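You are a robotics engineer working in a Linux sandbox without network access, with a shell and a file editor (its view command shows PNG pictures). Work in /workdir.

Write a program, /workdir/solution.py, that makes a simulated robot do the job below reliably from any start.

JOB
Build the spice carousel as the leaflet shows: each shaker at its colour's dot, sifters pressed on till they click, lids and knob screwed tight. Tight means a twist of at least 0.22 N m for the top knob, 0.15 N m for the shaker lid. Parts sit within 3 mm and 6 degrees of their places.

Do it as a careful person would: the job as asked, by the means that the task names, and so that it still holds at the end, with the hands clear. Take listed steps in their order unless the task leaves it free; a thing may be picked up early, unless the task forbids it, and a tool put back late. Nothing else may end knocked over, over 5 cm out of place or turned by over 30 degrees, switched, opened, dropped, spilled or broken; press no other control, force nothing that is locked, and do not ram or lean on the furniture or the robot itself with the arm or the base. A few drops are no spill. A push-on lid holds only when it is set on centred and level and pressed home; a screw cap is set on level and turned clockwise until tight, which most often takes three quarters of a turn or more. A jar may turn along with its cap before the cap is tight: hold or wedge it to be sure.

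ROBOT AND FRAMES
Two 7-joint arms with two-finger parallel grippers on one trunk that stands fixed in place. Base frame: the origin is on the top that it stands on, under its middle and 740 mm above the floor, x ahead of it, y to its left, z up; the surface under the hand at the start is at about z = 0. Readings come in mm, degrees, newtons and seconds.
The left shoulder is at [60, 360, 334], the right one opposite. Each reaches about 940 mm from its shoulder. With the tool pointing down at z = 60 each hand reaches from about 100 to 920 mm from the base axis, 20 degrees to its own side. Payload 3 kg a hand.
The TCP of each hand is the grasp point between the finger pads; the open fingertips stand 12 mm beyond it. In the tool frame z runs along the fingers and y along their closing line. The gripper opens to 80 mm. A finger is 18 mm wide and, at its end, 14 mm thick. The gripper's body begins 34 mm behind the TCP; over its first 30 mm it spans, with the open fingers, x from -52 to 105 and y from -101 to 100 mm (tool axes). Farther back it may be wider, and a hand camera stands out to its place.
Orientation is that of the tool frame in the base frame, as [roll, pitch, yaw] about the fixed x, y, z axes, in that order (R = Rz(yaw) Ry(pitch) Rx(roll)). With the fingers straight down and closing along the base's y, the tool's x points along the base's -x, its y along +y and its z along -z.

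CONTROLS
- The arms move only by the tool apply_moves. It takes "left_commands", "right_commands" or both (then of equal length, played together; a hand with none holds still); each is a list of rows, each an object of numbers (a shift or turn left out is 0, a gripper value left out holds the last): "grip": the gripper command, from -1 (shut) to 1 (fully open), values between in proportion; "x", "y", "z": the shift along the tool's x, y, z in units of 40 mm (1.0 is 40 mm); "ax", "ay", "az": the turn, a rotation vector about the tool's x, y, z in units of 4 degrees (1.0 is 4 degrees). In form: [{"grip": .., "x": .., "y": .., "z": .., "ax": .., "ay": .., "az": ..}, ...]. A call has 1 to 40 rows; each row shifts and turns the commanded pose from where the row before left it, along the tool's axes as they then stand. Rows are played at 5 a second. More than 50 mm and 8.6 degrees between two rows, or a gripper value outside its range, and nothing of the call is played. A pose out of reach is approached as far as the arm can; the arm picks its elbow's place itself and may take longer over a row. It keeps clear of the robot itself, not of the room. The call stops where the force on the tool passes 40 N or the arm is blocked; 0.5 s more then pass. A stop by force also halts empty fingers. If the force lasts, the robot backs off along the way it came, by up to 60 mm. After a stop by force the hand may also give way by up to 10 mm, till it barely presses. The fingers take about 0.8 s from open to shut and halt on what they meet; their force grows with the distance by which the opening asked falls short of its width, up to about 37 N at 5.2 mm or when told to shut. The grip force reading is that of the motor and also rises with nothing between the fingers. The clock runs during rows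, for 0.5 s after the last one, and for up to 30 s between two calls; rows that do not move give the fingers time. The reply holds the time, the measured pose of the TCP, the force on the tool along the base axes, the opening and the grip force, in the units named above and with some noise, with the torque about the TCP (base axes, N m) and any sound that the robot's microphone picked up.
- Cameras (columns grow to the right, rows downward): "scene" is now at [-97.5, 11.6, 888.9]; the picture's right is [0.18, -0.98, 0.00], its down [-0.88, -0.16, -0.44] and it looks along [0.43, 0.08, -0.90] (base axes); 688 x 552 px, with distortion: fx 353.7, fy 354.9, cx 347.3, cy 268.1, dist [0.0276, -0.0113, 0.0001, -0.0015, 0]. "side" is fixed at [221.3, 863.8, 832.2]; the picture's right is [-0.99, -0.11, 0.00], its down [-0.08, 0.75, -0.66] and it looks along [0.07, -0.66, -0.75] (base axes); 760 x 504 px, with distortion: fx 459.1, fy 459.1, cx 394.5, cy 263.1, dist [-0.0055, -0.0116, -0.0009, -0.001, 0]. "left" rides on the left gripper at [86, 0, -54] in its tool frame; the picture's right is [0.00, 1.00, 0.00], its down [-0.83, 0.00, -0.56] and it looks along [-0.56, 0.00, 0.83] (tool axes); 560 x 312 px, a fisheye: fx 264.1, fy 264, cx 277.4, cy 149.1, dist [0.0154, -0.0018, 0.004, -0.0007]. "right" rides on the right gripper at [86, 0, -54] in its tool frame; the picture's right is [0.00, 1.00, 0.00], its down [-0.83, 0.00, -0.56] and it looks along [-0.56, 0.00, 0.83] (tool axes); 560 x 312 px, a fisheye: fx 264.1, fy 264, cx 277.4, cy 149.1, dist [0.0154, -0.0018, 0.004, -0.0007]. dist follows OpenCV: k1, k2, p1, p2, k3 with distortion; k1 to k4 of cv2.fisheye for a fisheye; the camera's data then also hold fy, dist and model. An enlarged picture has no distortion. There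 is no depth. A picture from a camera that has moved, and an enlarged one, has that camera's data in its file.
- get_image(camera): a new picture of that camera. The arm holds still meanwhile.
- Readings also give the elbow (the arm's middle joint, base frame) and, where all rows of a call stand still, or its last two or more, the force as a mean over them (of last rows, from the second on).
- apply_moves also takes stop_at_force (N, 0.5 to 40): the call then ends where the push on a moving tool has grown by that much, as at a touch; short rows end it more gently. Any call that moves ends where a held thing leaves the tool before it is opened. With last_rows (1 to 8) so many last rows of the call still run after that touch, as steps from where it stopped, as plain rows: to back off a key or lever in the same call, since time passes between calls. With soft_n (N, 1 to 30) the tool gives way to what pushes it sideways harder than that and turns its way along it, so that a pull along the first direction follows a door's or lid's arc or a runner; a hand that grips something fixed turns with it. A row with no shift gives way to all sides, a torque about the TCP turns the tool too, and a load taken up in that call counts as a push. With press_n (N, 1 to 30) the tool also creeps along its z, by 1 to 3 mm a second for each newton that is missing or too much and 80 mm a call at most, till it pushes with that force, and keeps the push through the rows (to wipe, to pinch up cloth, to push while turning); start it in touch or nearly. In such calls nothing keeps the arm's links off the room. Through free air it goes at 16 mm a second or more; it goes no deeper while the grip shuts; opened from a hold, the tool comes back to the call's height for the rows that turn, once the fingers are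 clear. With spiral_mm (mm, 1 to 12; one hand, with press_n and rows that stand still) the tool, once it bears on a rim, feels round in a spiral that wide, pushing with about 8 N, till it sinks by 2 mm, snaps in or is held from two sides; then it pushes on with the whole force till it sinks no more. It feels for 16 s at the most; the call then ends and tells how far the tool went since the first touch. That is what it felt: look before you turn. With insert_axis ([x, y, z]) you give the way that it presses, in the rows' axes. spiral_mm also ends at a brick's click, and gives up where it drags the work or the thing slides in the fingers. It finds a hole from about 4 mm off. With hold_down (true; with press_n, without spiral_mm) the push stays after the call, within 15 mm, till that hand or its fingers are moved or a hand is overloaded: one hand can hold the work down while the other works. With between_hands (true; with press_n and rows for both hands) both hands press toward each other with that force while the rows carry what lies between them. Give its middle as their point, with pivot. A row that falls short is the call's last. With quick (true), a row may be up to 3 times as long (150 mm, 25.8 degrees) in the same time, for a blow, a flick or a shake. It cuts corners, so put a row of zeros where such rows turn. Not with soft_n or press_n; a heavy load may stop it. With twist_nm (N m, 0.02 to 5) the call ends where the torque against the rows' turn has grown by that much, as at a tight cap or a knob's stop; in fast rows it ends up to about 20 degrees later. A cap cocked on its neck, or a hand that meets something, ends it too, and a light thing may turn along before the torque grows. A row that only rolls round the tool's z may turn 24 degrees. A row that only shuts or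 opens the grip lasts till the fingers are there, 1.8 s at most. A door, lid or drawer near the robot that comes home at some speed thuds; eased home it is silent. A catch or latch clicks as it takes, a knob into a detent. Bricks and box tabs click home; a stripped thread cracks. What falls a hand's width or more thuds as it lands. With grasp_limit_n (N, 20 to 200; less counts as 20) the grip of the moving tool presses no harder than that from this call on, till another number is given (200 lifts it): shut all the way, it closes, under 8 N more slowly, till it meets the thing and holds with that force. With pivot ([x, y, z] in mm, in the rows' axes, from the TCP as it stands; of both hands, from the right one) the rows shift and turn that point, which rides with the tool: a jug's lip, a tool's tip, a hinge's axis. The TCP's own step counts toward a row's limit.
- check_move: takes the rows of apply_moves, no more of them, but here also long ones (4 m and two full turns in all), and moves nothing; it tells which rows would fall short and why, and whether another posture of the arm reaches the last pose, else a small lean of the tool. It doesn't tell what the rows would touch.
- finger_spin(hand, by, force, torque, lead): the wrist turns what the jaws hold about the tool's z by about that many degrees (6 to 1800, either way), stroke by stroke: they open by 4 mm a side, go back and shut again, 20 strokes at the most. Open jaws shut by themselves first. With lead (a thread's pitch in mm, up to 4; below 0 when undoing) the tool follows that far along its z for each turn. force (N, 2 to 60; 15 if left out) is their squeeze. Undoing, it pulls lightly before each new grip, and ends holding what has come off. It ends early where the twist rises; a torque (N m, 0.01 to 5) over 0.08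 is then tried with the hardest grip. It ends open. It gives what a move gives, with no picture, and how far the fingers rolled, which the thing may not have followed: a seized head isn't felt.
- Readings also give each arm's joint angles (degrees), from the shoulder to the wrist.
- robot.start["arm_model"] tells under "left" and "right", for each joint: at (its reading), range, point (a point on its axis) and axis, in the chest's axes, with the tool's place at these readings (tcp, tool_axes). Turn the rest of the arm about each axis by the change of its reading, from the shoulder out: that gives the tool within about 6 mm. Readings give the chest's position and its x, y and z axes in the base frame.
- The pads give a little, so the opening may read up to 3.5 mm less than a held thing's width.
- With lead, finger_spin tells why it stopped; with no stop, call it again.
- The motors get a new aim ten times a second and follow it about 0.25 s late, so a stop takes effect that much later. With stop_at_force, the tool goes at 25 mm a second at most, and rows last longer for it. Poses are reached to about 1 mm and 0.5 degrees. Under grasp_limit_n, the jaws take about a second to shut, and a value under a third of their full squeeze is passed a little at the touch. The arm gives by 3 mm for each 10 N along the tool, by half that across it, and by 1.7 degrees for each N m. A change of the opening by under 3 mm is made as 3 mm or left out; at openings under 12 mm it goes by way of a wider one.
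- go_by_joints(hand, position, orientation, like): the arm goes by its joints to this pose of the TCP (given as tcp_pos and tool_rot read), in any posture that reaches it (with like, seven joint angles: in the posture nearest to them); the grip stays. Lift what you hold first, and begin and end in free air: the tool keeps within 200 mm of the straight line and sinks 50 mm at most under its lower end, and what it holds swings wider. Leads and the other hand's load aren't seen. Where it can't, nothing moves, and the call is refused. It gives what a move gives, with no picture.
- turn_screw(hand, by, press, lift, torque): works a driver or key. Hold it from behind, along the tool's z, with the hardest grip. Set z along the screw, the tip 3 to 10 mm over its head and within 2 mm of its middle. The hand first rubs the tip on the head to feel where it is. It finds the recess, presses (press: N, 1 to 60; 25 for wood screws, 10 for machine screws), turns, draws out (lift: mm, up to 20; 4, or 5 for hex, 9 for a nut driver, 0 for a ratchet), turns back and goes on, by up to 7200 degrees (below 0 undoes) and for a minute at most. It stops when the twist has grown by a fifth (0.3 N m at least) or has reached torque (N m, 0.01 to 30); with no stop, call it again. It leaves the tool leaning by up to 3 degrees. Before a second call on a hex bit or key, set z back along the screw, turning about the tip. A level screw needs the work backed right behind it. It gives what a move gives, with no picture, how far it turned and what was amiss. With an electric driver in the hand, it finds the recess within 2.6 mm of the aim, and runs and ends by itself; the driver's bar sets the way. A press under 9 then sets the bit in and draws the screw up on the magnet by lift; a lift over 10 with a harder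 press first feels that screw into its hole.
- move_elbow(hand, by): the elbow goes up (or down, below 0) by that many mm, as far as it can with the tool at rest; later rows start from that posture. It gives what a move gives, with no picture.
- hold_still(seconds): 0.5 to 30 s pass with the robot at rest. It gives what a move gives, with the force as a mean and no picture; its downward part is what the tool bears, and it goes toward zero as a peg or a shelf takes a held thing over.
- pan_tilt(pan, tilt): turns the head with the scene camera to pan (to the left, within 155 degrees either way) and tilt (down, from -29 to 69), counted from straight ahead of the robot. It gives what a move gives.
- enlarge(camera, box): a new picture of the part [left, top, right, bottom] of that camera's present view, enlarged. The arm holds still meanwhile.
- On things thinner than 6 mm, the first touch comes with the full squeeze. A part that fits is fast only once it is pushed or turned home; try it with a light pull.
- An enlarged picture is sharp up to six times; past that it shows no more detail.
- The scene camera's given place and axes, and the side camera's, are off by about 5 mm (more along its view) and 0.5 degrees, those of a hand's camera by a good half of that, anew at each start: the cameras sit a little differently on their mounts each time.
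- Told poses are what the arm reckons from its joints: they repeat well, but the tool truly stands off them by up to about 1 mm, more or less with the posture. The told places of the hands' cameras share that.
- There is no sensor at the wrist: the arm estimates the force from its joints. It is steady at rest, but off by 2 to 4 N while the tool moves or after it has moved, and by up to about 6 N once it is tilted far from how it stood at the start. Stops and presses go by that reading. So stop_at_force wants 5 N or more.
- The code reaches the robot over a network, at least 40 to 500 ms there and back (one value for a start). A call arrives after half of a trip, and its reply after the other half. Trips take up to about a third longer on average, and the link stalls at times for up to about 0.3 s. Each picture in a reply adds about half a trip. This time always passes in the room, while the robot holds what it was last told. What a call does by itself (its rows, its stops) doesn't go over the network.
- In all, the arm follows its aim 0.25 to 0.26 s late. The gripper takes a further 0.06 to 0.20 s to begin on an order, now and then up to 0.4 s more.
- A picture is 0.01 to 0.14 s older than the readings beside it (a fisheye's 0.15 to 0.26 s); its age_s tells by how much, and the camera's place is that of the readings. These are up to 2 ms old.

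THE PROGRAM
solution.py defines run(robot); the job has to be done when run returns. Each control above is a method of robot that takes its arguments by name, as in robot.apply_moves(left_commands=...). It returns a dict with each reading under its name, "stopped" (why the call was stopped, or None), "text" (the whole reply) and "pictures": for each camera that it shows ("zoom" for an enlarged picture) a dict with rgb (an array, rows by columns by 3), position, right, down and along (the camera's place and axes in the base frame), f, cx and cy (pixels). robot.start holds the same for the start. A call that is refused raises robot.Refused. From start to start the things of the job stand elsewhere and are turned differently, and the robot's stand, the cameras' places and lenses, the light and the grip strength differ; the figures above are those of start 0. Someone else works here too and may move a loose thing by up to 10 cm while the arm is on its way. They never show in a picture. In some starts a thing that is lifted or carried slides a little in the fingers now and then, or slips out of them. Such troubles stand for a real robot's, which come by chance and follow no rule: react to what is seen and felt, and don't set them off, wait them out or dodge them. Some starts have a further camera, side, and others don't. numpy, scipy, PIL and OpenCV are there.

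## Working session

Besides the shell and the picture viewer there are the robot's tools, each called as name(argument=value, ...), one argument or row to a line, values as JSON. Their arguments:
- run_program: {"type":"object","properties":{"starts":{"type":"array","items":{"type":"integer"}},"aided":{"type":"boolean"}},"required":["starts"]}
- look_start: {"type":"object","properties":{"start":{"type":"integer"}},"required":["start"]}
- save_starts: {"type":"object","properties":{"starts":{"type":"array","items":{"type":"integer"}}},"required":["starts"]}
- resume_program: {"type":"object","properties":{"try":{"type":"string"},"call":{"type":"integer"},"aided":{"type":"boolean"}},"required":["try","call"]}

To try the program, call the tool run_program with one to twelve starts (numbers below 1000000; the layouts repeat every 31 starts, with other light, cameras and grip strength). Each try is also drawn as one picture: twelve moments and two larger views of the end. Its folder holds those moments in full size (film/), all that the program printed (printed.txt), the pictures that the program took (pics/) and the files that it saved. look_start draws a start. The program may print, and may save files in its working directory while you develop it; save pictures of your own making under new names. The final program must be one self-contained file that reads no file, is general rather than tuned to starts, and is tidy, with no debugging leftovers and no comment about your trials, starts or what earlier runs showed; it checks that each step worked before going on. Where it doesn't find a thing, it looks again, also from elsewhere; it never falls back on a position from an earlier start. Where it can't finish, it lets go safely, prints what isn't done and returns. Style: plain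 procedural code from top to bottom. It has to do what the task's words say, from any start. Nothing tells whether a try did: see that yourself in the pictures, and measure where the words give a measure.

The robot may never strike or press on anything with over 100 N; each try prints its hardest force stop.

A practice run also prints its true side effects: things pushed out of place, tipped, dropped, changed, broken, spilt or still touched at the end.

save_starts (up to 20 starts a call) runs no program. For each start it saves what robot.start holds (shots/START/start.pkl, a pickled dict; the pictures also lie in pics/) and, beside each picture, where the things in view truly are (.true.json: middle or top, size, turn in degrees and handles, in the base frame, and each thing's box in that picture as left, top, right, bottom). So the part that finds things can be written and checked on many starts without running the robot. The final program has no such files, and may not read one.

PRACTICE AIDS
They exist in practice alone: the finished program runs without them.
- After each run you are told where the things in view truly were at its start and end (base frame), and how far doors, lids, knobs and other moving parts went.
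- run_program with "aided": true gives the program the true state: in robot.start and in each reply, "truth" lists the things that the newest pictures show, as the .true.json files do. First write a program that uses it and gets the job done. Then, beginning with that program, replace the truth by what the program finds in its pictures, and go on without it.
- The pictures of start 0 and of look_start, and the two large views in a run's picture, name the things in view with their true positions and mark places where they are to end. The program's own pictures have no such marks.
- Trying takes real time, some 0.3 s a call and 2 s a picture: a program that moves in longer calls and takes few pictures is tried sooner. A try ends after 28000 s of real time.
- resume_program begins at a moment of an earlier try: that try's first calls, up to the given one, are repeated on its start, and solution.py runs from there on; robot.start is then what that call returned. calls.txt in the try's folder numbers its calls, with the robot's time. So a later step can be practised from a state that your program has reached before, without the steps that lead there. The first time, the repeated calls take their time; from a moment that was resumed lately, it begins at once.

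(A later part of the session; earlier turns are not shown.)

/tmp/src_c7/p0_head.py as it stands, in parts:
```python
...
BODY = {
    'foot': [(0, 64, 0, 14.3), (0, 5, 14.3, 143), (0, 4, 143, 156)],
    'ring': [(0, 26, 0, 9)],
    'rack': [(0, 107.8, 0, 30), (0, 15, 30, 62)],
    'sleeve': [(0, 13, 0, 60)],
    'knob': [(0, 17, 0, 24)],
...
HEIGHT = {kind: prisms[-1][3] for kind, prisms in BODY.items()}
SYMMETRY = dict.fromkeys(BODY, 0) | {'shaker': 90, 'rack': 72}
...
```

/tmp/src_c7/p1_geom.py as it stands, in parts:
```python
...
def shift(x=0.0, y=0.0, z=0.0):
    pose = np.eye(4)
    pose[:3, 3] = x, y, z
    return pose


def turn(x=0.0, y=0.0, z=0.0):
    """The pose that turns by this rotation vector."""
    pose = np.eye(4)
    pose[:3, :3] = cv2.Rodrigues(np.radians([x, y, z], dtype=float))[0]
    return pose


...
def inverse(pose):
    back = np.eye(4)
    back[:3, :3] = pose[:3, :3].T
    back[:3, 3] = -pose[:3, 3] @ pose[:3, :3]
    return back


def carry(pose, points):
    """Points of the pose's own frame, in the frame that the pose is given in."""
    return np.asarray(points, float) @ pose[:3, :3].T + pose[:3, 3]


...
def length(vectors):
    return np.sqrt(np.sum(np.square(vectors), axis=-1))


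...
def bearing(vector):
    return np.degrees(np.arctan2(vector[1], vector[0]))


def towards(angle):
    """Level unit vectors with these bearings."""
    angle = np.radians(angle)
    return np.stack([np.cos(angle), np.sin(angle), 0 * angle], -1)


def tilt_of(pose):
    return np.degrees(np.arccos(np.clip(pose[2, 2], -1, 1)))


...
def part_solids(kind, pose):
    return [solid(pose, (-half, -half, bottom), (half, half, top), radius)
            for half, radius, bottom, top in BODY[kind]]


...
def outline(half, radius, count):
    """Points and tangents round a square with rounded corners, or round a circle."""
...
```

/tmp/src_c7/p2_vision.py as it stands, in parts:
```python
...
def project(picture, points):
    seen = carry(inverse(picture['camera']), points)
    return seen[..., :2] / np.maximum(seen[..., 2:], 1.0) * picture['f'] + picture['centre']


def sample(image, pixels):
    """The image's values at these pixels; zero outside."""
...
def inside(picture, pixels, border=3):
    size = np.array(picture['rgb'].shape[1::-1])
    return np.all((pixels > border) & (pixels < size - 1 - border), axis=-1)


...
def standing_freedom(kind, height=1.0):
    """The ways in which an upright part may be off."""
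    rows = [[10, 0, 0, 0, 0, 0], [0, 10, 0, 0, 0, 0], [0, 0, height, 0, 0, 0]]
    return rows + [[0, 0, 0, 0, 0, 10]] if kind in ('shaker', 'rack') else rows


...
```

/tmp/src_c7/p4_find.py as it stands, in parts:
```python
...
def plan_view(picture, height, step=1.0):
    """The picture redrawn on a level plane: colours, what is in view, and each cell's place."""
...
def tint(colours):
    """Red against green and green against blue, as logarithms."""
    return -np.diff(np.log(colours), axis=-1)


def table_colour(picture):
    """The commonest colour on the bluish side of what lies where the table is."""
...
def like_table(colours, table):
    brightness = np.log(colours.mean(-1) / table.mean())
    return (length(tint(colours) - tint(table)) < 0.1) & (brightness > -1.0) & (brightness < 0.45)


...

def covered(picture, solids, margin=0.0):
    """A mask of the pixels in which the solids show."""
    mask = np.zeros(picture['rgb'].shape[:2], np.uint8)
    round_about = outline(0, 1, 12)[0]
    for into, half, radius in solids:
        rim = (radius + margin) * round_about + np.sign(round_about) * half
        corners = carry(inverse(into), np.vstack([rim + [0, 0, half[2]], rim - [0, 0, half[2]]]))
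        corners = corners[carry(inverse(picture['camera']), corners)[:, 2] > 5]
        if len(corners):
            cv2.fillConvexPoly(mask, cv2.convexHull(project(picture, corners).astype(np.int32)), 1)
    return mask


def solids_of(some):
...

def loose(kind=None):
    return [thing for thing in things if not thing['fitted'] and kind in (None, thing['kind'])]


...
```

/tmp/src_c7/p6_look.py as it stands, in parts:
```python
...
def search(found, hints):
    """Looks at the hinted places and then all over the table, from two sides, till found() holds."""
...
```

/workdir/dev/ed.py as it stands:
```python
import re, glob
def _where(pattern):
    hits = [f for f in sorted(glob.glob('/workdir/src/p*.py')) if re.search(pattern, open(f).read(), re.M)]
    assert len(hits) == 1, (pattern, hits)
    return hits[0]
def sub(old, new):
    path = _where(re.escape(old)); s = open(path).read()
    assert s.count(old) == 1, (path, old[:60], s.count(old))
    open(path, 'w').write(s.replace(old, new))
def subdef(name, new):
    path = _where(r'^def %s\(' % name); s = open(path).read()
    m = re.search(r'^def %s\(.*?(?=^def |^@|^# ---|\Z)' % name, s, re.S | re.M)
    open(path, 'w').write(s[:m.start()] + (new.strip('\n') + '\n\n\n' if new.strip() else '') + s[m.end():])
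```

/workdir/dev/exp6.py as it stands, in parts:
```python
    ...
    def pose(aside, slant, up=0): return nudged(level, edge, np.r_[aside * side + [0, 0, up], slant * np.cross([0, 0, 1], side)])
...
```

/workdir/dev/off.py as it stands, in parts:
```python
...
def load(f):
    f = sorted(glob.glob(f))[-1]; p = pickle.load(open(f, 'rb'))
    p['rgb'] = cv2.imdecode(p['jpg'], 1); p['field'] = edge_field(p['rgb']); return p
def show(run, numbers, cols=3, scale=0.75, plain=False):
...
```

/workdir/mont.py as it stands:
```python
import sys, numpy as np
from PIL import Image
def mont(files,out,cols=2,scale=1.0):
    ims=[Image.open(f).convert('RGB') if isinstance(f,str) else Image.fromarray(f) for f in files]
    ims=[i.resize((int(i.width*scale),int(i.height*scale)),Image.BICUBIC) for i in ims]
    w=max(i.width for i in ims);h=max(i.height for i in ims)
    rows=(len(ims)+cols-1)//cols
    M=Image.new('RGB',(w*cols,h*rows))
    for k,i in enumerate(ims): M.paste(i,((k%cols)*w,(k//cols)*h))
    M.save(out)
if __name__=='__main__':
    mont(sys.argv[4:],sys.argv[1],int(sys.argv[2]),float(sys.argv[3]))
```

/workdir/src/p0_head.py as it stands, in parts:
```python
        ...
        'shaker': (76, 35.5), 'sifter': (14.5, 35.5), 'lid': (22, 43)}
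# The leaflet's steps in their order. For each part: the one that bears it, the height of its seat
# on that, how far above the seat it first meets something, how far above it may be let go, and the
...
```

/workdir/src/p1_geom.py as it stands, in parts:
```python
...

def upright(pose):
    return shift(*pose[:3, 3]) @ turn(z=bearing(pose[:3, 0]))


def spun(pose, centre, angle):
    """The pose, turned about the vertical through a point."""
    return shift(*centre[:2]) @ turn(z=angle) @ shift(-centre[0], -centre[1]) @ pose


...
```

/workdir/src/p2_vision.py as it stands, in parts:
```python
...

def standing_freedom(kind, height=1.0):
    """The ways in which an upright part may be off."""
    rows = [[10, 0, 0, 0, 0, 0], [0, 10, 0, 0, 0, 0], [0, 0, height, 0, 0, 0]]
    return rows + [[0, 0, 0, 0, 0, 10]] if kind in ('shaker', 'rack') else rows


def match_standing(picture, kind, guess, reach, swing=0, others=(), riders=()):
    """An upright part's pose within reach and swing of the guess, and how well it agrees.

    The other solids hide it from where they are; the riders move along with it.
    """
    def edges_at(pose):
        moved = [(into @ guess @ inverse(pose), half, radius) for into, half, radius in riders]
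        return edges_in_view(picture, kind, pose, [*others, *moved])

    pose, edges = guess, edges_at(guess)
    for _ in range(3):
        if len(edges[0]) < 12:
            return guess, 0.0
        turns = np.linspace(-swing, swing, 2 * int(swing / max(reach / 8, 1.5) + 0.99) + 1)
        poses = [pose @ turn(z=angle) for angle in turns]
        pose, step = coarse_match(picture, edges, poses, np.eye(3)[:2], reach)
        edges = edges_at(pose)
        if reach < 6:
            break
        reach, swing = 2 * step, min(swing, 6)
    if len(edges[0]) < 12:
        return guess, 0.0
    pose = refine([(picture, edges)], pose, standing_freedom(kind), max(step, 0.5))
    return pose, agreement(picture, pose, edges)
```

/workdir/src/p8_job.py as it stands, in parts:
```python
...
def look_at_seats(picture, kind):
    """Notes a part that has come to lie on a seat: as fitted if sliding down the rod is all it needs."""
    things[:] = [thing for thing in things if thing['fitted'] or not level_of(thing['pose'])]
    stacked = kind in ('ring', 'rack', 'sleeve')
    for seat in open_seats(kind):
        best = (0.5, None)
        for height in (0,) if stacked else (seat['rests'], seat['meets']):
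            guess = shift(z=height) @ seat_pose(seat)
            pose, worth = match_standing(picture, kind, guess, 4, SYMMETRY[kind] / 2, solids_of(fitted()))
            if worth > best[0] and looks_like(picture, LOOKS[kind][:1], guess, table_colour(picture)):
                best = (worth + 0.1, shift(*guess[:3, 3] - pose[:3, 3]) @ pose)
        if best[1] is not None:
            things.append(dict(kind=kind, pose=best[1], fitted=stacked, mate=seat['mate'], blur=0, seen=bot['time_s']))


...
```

View /workdir/v/a.png

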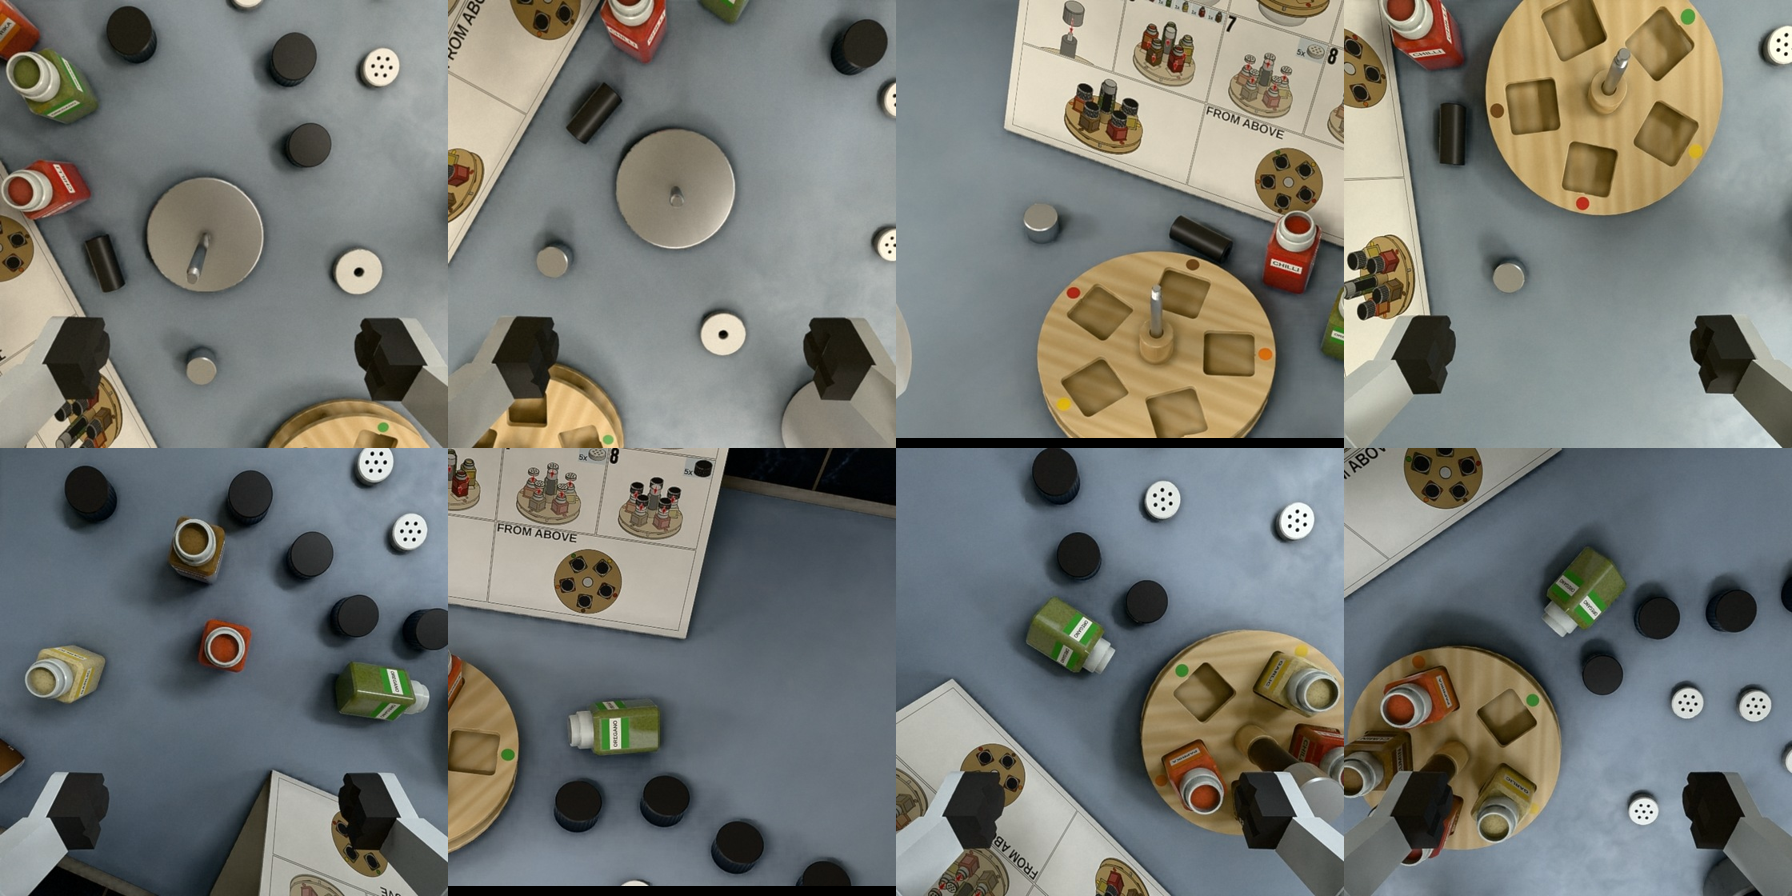

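```bash
cd /workdir && cat > /tmp/e1.py <<'EOF'
exec(open('/workdir/dev/ed.py').read())
subdef('standing_freedom', '''
def resting_freedom(kind, pose):
    """The ways in which a part that rests on something level may be off."""
    rows = [[10, 0, 0, 0, 0, 0], [0, 10, 0, 0, 0, 0], [0, 0, 1, 0, 0, 0]]
    if SYMMETRY[kind]:
        rows.append([0, 0, 0, *10 * pose[:3, 2]])
    if has_fallen(pose):
        rows.append([0, 0, 0, 0, 0, 10])
    return rows
''')
sub("standing_freedom(kind), max(step, 0.5))", "resting_freedom(kind, guess), max(step, 0.5))")
sub('''def upright(pose):''', '''def has_fallen(pose):
    return tilt_of(pose) > 45


def upright(pose):''')
EOF
python3 /tmp/e1.py; sed -i 's/match_standing/match_part/g' src/p*.py; grep -n "match_standing" dev/*.py | head -3
cat > /tmp/t3.py <<'EOF'
exec(open('/workdir/dev/off.py').read())
def lying_pose(kind, point, yaw, roll):
    half, radius = BODY[kind][0][:2]
    return (shift(*point[:2], radius + half * np.abs(towards(roll)).sum()) @ turn(z=yaw) @ turn(y=90) @ turn(z=roll)
            @ shift(z=-HEIGHT[kind] / 2))
def strange_places(picture, screens):
    colours, shown, places = plan_view(picture, 18, 2.0)
    known = sample(covered(picture, screens, 3), project(picture, places))
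    strange = shown & (known == 0) & ~like_table(colours + 2.0, table_colour(picture))
    labels, count = ndimage.label(ndimage.binary_opening(strange, iterations=4))
    return [(places[labels == n].mean(0), (labels == n).sum()*4) for n in range(1, count + 1)]
for run,kind,ks in (('028_start7','sleeve',(39,55,90,119)),('028_start9','shaker',(99,131,136,160))):
    for k in ks:
        p=load('/workdir/runs/%s/e%03d_*.pkl'%(run,k))
        screens=p['room']+p['hand']+[s for kd,ps in p['items'] for s in part_solids(kd,ps)]
        for place,area in strange_places(p,screens):
            t0=time.time(); res=[]
            if area>8000: print('big',place,area); continue
            for kd in ('sleeve','shaker','lid','knob'):
                best=max((match_part(p,kd,lying_pose(kd,place,yaw,roll),14,0,screens)+(yaw,roll) for yaw in range(0,360,15) for roll in range(0,SYMMETRY[kd] or 1,30)), key=lambda r:r[1])
                res.append('%s %.2f %s y%.0f'%(kd,best[1],carry(best[0],[0,0,HEIGHT[kd]/2]).round(),bearing(best[0][:3,2])))
            print(run,k,place[:2].round(),area,res,'%.0fs'%(time.time()-t0),flush=True)
EOF
OMP_NUM_THREADS=1 timeout 560 python3 /tmp/t3.py; nproc
```

```text
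dev/exp4.py:14:        lid, ag = match_standing(pic, 'lid', shift(c[0], c[1], z - 22), 3)
dev/exp4.py:15:        jar, ag2 = match_standing(pic, 'shaker', shift(c[0], c[1], 28.5) @ turn(z=141), 3, 6, part_solids('lid', lid))
dev/explib.py:46:    pose, ag = match_standing(pic, kind, guess, reach, swing)
028_start7 39 [495. 189.] 1824 ['sleeve 0.68 [495. 189.  13.] y78', 'shaker 0.26 [511. 196.  27.] y83', 'lid 0.44 [490. 182.  22.] y-13', 'knob 0.43 [494. 176.  17.] y-12'] 32s
028_start7 55 [498. 189.] 1688 ['sleeve 0.64 [497. 190.  13.] y78', 'shaker 0.39 [485. 193.  27.] y175', 'lid 0.48 [496. 182.  21.] y-14', 'knob 0.45 [500. 203.  17.] y170'] 31s
028_start7 90 [283. 441.] 5688 ['sleeve 0.37 [285. 447.  13.] y-44', 'shaker 0.24 [266. 445.  22.] y-51', 'lid 0.40 [292. 429.  22.] y-46', 'knob 0.40 [293. 430.  17.] y-46'] 25s
028_start7 90 [490. 188.] 2076 ['sleeve 0.69 [493. 189.  13.] y77', 'shaker 0.28 [479. 197.  28.] y-8', 'lid 0.34 [491. 197.  22.] y169', 'knob 0.34 [489. 174.  17.] y-3'] 23s
028_start7 119 [466. 157.] 200 ['sleeve 0.34 [451. 147.  13.] y48', 'shaker 0.27 [468. 180.  27.] y0', 'lid 0.40 [464. 178.  22.] y-179', 'knob 0.35 [462. 146.  17.] y165'] 33s
028_start7 119 [494. 187.] 2248 ['sleeve 0.65 [497. 190.  13.] y79', 'shaker 0.31 [491. 193.  31.] y7', 'lid 0.47 [492. 182.  22.] y-16', 'knob 0.37 [495. 175.  17.] y-13'] 34s
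big [270.61 -77.64  18.  ] 14392
028_start9 99 [695. -38.] 3288 ['sleeve 0.32 [705. -49.  13.] y4', 'shaker 0.62 [680. -19.  27.] y2', 'lid 0.33 [701. -16.  22.] y1', 'knob 0.28 [697. -19.  17.] y3'] 31s
028_start9 99 [ 676. -314.] 504 ['sleeve 0.56 [ 679. -337.   13.] y74', 'shaker 0.36 [ 681. -330.   22.] y-14', 'lid 0.68 [ 684. -328.   22.] y-14', 'knob 0.69 [ 684. -323.   17.] y-13'] 29s
028_start9 131 [263.  45.] 2380 ['sleeve 0.12 [251.  41.  13.] y1', 'shaker 0.17 [276.  62.  28.] y58', 'lid 0.09 [265.  47.  22.] y-15', 'knob 0.11 [267.  37.  17.] y3'] 23s
028_start9 131 [427.   9.] 5120 ['sleeve 0.41 [424.  -6.  13.] y105', 'shaker 0.48 [422.  14.  27.] y110', 'lid 0.48 [425.  -7.  22.] y16', 'knob 0.56 [418.  17.  17.] y-76'] 24s
028_start9 136 [416. -18.] 1276 ['sleeve 0.54 [411.  -7.  13.] y106', 'shaker 0.40 [426.  -6.  28.] y109', 'lid 0.54 [410.  -8.  22.] y-164', 'knob 0.51 [412. -16.  17.] y-162'] 31s
028_start9 160 [66. 82.] 164 ['sleeve 0.34 [50. 73. 13.] y-99', 'shaker 0.31 [52. 71. 28.] y161', 'lid 0.23 [56. 63. 22.] y168', 'knob 0.23 [45. 85. 17.] y18'] 30s
big [127.84 135.66  18.  ] 8996
028_start9 160 [146.  40.] 240 ['sleeve 0.33 [164.  49.  14.] y79', 'shaker 0.25 [142.  56.  28.] y7', 'lid 0.34 [141.  29.  22.] y-87', 'knob 0.39 [153.  57.  17.] y10'] 32s
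028_start9 160 [192. 102.] 164 ['sleeve 0.23 [176. 107.  13.] y-94', 'shaker 0.16 [210. 115.  22.] y34', 'lid 0.23 [197.  86.  22.] y-100', 'knob 0.27 [188.  87.  17.] y-100'] 34s
028_start9 160 [207.  87.] 372 ['sleeve 0.16 [203.  81.  13.] y103', 'shaker 0.26 [210.  68.  28.] y-165', 'lid 0.21 [197.  86.  22.] y-99', 'knob 0.26 [188.  87.  17.] y-100'] 33s
028_start9 160 [426.   8.] 5232 ['sleeve 0.57 [417.  20.  12.] y19', 'shaker 0.53 [420.  14.  29.] y109', 'lid 0.52 [434.  18.  22.] y21', 'knob 0.60 [434.  22.  17.] y23'] 32s
2
```

```bash
cd /workdir && cat > /tmp/t4.py <<'EOF'
exec(open('/workdir/dev/off.py').read())
ims=[]
for run,ks in (('028_start7',(39,55,90,119)),('028_start9',(99,131,136,160))):
    for k in ks:
        p=load('/workdir/runs/%s/e%03d_*.pkl'%(run,k))
        screens=p['room']+p['hand']+[s for kd,ps in p['items'] for s in part_solids(kd,ps)]
        known=covered(p,screens,3); tb=table_colour(p)
        s=~like_table(cv2.GaussianBlur(p['rgb'],(0,0),1.2)+2.0,tb)
        im=p['rgb'].copy(); im[s]=im[s]*0.5+np.array([127,0,127]); im[known>0]//=3
        print(k,tb)
        ims.append(im if im.shape[1]==560 else im[:,64:624])
mont(ims,'/workdir/v/a.png',4,0.8)
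EOF
python3 /tmp/t4.py
```

```text
39 [120. 126. 126.]
55 [130. 137. 137.]
90 [125. 136. 139.]
119 [134. 146. 147.]
99 [73. 85. 95.]
131 [79. 88. 97.]
136 [101. 115. 127.]
160 [ 90. 102. 114.]
```

View /workdir/v/a.png

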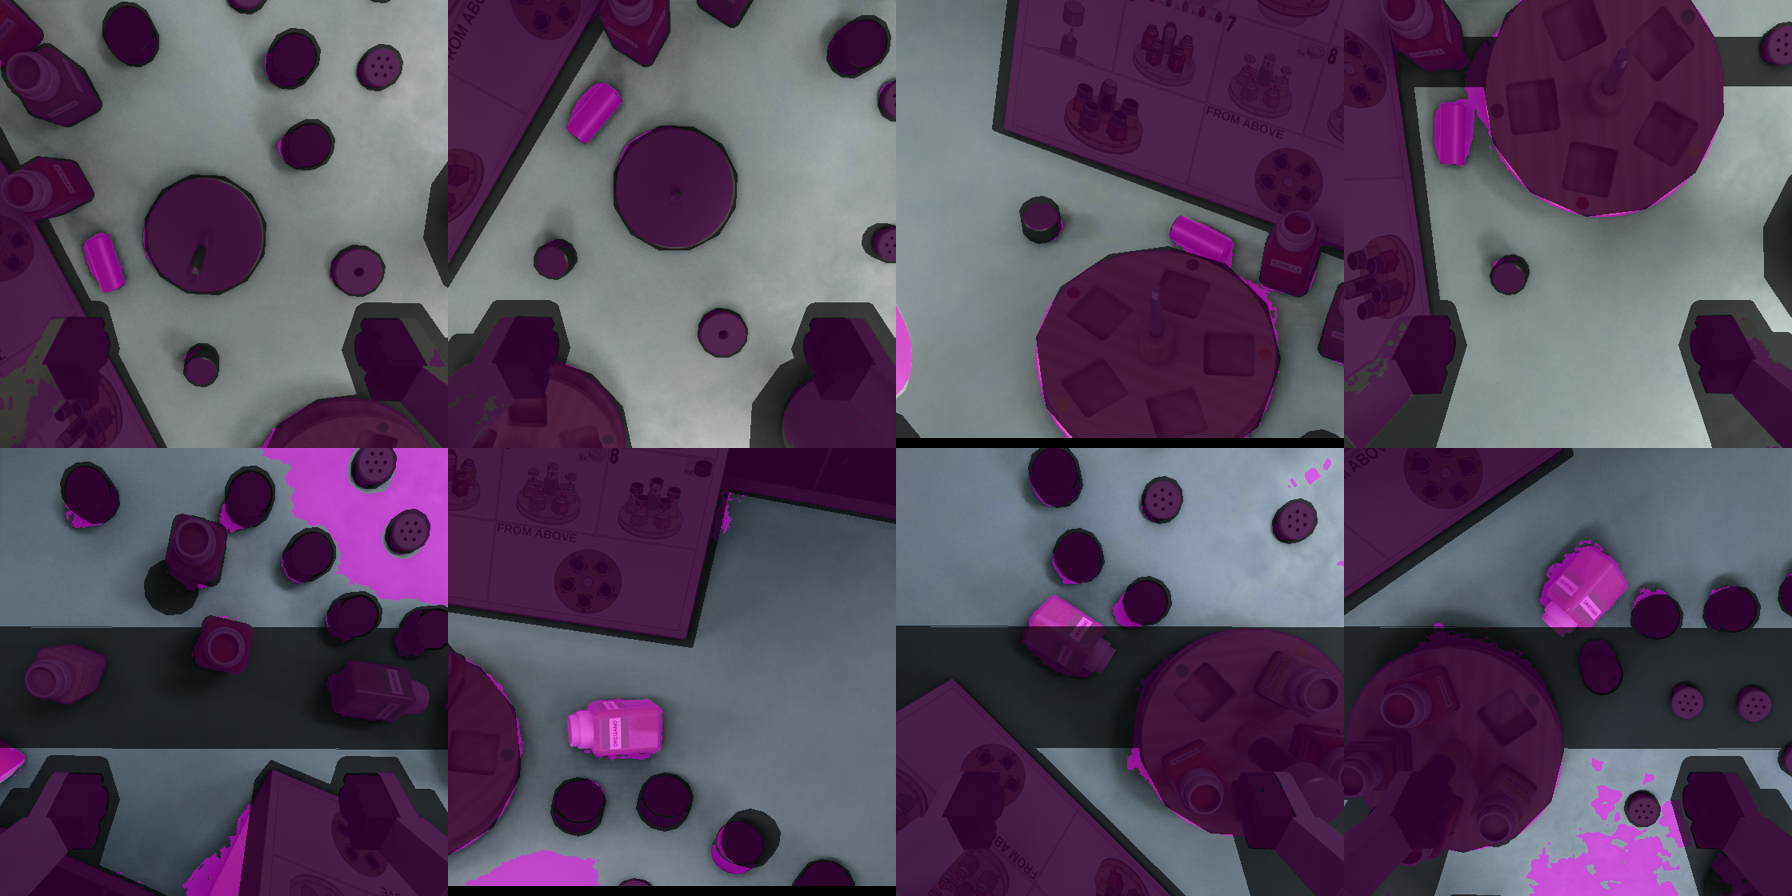

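```bash
cd /workdir && cat > /tmp/e2.py <<'EOF'
exec(open('/workdir/dev/ed.py').read())
sub('''# The leaflet's steps in their order.''', '''# The parts that can come to lie on their sides, and how far along them the fingers then take them.
LYING_GRIP = {'shaker': 78.5, 'sleeve': 54, 'lid': 29, 'knob': 28.5}
# The leaflet's steps in their order.''')
sub('''def spun(pose, centre, angle):''', '''def middle_of(kind, pose):
    return carry(pose, [0, 0, HEIGHT[kind] / 2])


def lying_pose(kind, point, angle, roll):
    """A part on its side with its middle over the point and its top towards the angle."""
    half, radius = BODY[kind][0][:2]
    axis = shift(*point[:2], radius + half * np.abs(towards(roll)).sum()) @ turn(z=angle) @ turn(y=90)
    return axis @ turn(z=roll) @ shift(z=-HEIGHT[kind] / 2)


def spun(pose, centre, angle):''')
sub('''    """An upright part's pose within reach''', '''    """A resting part's pose within reach''')
subdef('covered', '''
def covered(picture, solids, margin=0.0):
    """A mask of the pixels in which the solids show."""
    mask = np.zeros(picture['rgb'].shape[:2], np.uint8)
    round_about = outline(0, 1, 24)[0]
    for into, half, radius in solids:
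        rim = (radius + margin) * round_about + np.sign(round_about) * half
        corners = carry(inverse(into), np.vstack([rim + [0, 0, half[2]], rim - [0, 0, half[2]]]))
        corners = corners[carry(inverse(picture['camera']), corners)[:, 2] > 15]
        if len(corners):
            cv2.fillConvexPoly(mask, cv2.convexHull(project(picture, corners).astype(np.int32)), 1)
    return mask
''')
sub('''def loose(kind=None):''', '''def strange_patches(picture, hidden):
    """(mask, place) for each patch of a part's size that is neither hidden nor the table."""
    colours, table = cv2.GaussianBlur(picture['rgb'], (0, 0), 1.2) + 2.0, table_colour(picture)
    strange = (length(tint(colours) - tint(table)) > 0.1) | (colours.mean(-1) < 0.4 * table.mean())
    labels, count = ndimage.label(ndimage.binary_opening(strange & ~hidden, iterations=5))
    camera, patches = picture['camera'], []
    for mask in (labels == label for label in range(1, count + 1)):
        pixels = np.argwhere(mask)[:, ::-1]
        way = camera[:3, :3] @ np.r_[(pixels.mean(0) - picture['centre']) / picture['f'], 1]
        depth = (20 - camera[2, 3]) / way[2]
        if 450 < mask.sum() * (depth / picture['f']) ** 2 < 8000 and inside(picture, pixels, 1).all():
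            patches.append((mask, camera[:3, 3] + depth * way))
    return patches


def scan_fallen(picture, kinds, screens):
    """The parts of these kinds that lie on their sides in a picture, where no screen hides it."""
    def overlap(kind, pose):
        shape = (covered(picture, part_solids(kind, pose)) > 0) & ~hidden
        return (shape & patch).sum() / (shape | patch).sum()

    hidden, found = covered(picture, screens, 3) > 0, []
    for patch, place in strange_patches(picture, hidden) if kinds else ():
        fits = []
        for kind in kinds:
            guesses = [lying_pose(kind, place, angle, roll)
                       for angle in range(0, 360, 12) for roll in range(0, SYMMETRY[kind] or 1, 23)]
            for guess in sorted(guesses, key=lambda guess: -overlap(kind, guess))[:len(guesses) // 5]:
                pose, worth = match_part(picture, kind, guess, 14, 0, screens)
                fits.append((worth * overlap(kind, pose), kind, pose))
        worth, kind, pose = max(fits, key=lambda fit: fit[0])
        DEBUG_FALLEN
        if worth > 0.33:
            found.append(dict(kind=kind, pose=pose, fitted=False, blur=length(place - picture['camera'][:3, 3]) / worth))
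    return found


def loose(kind=None):''')
sub("        DEBUG_FALLEN\n", "")
EOF
python3 /tmp/e2.py; cat > /tmp/t3.py <<'EOF'
exec(open('/workdir/dev/off.py').read())
src=open('/workdir/src/p4_find.py').read()
import re
f=re.search(r'^def scan_fallen.*?(?=^def )',src,re.S|re.M).group(0).replace("        if worth > 0.33:", "        print('   ', place[:2].round(), patch.sum(), [(k, '%.2f'%w, 'iou %.2f'%overlap(k,p), middle_of(k,p).round().tolist(), round(bearing(p[:3,2]))) for k in kinds for w,_,p in [max((x for x in fits if x[1]==k), key=lambda x:x[0])]])\n        if worth > 0.33:")
exec(f)
for run,kind,ks in (('028_start7','sleeve',(39,45,55,90,119)),('028_start9','shaker',(99,107,125,131,135,136,159,160))):
    for k in ks:
        p=load('/workdir/runs/%s/e%03d_*.pkl'%(run,k))
        screens=p['room']+p['hand']+[s for kd,ps in p['items'] for s in part_solids(kd,ps)]
        t0=time.time(); print(run,k); r=scan_fallen(p,list(LYING_GRIP),screens); print('  ->',[(x['kind']) for x in r],'%.0fs'%(time.time()-t0),flush=True)
EOF
OMP_NUM_THREADS=1 timeout 560 python3 /tmp/t3.py
```

```text
028_start7 39
    [493. 187.] 2460 [('shaker', '0.11', 'iou 0.41', [483.0, 190.0, 29.0], 169), ('sleeve', '0.59', 'iou 0.88', [495.0, 189.0, 13.0], 78), ('lid', '0.26', 'iou 0.61', [489.0, 182.0, 22.0], -11), ('knob', '0.23', 'iou 0.53', [491.0, 177.0, 17.0], -11)]
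  -> ['sleeve'] 10s
028_start7 45
    [493. 182.] 2106 [('shaker', '0.14', 'iou 0.47', [506.0, 191.0, 22.0], -117), ('sleeve', '0.68', 'iou 0.85', [495.0, 189.0, 13.0], 79), ('lid', '0.32', 'iou 0.64', [493.0, 173.0, 22.0], -22), ('knob', '0.21', 'iou 0.52', [494.0, 169.0, 17.0], -99)]
  -> ['sleeve'] 10s
028_start7 55
    [497. 188.] 3009 [('shaker', '0.13', 'iou 0.42', [484.0, 192.0, 30.0], 169), ('sleeve', '0.52', 'iou 0.83', [497.0, 190.0, 13.0], 78), ('lid', '0.33', 'iou 0.67', [496.0, 181.0, 21.0], -16), ('knob', '0.22', 'iou 0.56', [494.0, 177.0, 17.0], -16)]
  -> ['sleeve'] 11s
028_start7 90
    [489. 187.] 2738 [('shaker', '0.15', 'iou 0.59', [487.0, 189.0, 27.0], -1), ('sleeve', '0.65', 'iou 0.88', [493.0, 189.0, 13.0], 78), ('lid', '0.21', 'iou 0.56', [490.0, 197.0, 22.0], 162), ('knob', '0.09', 'iou 0.48', [490.0, 203.0, 17.0], -155)]
  -> ['sleeve'] 8s
028_start7 119
    [483. 172.] 5395 [('shaker', '0.12', 'iou 0.60', [481.0, 186.0, 26.0], 28), ('sleeve', '0.16', 'iou 0.44', [496.0, 190.0, 13.0], 56), ('lid', '0.21', 'iou 0.45', [492.0, 182.0, 22.0], -17), ('knob', '0.10', 'iou 0.31', [494.0, 176.0, 17.0], -36)]
  -> [] 11s
028_start9 99
    [421.  12.] 7289 [('shaker', '0.62', 'iou 0.92', [419.0, 12.0, 30.0], 109), ('sleeve', '0.11', 'iou 0.33', [410.0, 6.0, 14.0], 114), ('lid', '0.08', 'iou 0.30', [432.0, 20.0, 22.0], 86), ('knob', '0.10', 'iou 0.24', [404.0, 21.0, 16.0], -71)]
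  -> ['shaker'] 11s
028_start9 107
  -> [] 0s
028_start9 125
    [440.  22.] 2248 [('shaker', '0.30', 'iou 0.59', [420.0, 13.0, 28.0], 109), ('sleeve', '0.15', 'iou 0.45', [430.0, 15.0, 13.0], 112), ('lid', '0.22', 'iou 0.60', [444.0, 12.0, 22.0], 10), ('knob', '0.15', 'iou 0.49', [437.0, 16.0, 17.0], 132)]
  -> [] 11s
028_start9 131
    [426.   9.] 7334 [('shaker', '0.45', 'iou 0.90', [421.0, 14.0, 28.0], 110), ('sleeve', '0.14', 'iou 0.38', [438.0, 2.0, 13.0], -63), ('lid', '0.19', 'iou 0.39', [425.0, -7.0, 22.0], 16), ('knob', '0.12', 'iou 0.27', [417.0, 13.0, 17.0], 13)]
  -> ['shaker'] 8s
028_start9 135
    [422.  -2.] 4515 [('shaker', '0.28', 'iou 0.74', [421.0, -6.0, 25.0], 118), ('sleeve', '0.14', 'iou 0.45', [429.0, -3.0, 13.0], -54), ('lid', '0.11', 'iou 0.42', [415.0, 3.0, 22.0], 85), ('knob', '0.08', 'iou 0.27', [425.0, 7.0, 17.0], 65)]
  -> [] 11s
028_start9 136
    [425.   7.] 7616 [('shaker', '0.47', 'iou 0.86', [420.0, 13.0, 29.0], 109), ('sleeve', '0.17', 'iou 0.29', [418.0, 19.0, 13.0], 19), ('lid', '0.06', 'iou 0.26', [436.0, 13.0, 22.0], -5), ('knob', '0.04', 'iou 0.18', [433.0, 18.0, 17.0], -8)]
  -> ['shaker'] 11s
028_start9 159
    [428.  -0.] 5185 [('shaker', '0.42', 'iou 0.90', [419.0, 13.0, 29.0], 109), ('sleeve', '0.15', 'iou 0.44', [428.0, -1.0, 12.0], -51), ('lid', '0.14', 'iou 0.42', [418.0, 9.0, 21.0], -107), ('knob', '0.11', 'iou 0.31', [423.0, 9.0, 17.0], 65)]
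  -> ['shaker'] 11s
028_start9 160
    [425.   8.] 8207 [('shaker', '0.44', 'iou 0.85', [420.0, 14.0, 29.0], 109), ('sleeve', '0.12', 'iou 0.30', [439.0, 6.0, 13.0], -78), ('lid', '0.04', 'iou 0.23', [423.0, 20.0, 22.0], 136), ('knob', '0.04', 'iou 0.16', [414.0, 21.0, 17.0], 129)]
    [450. 160.] 791 [('shaker', '0.12', 'iou 0.34', [436.0, 162.0, 26.0], -39), ('sleeve', '0.11', 'iou 0.56', [437.0, 163.0, 13.0], -141), ('lid', '0.19', 'iou 0.54', [450.0, 159.0, 22.0], 162), ('knob', '0.06', 'iou 0.49', [452.0, 158.0, 17.0], -79)]
  -> ['shaker'] 20s
```

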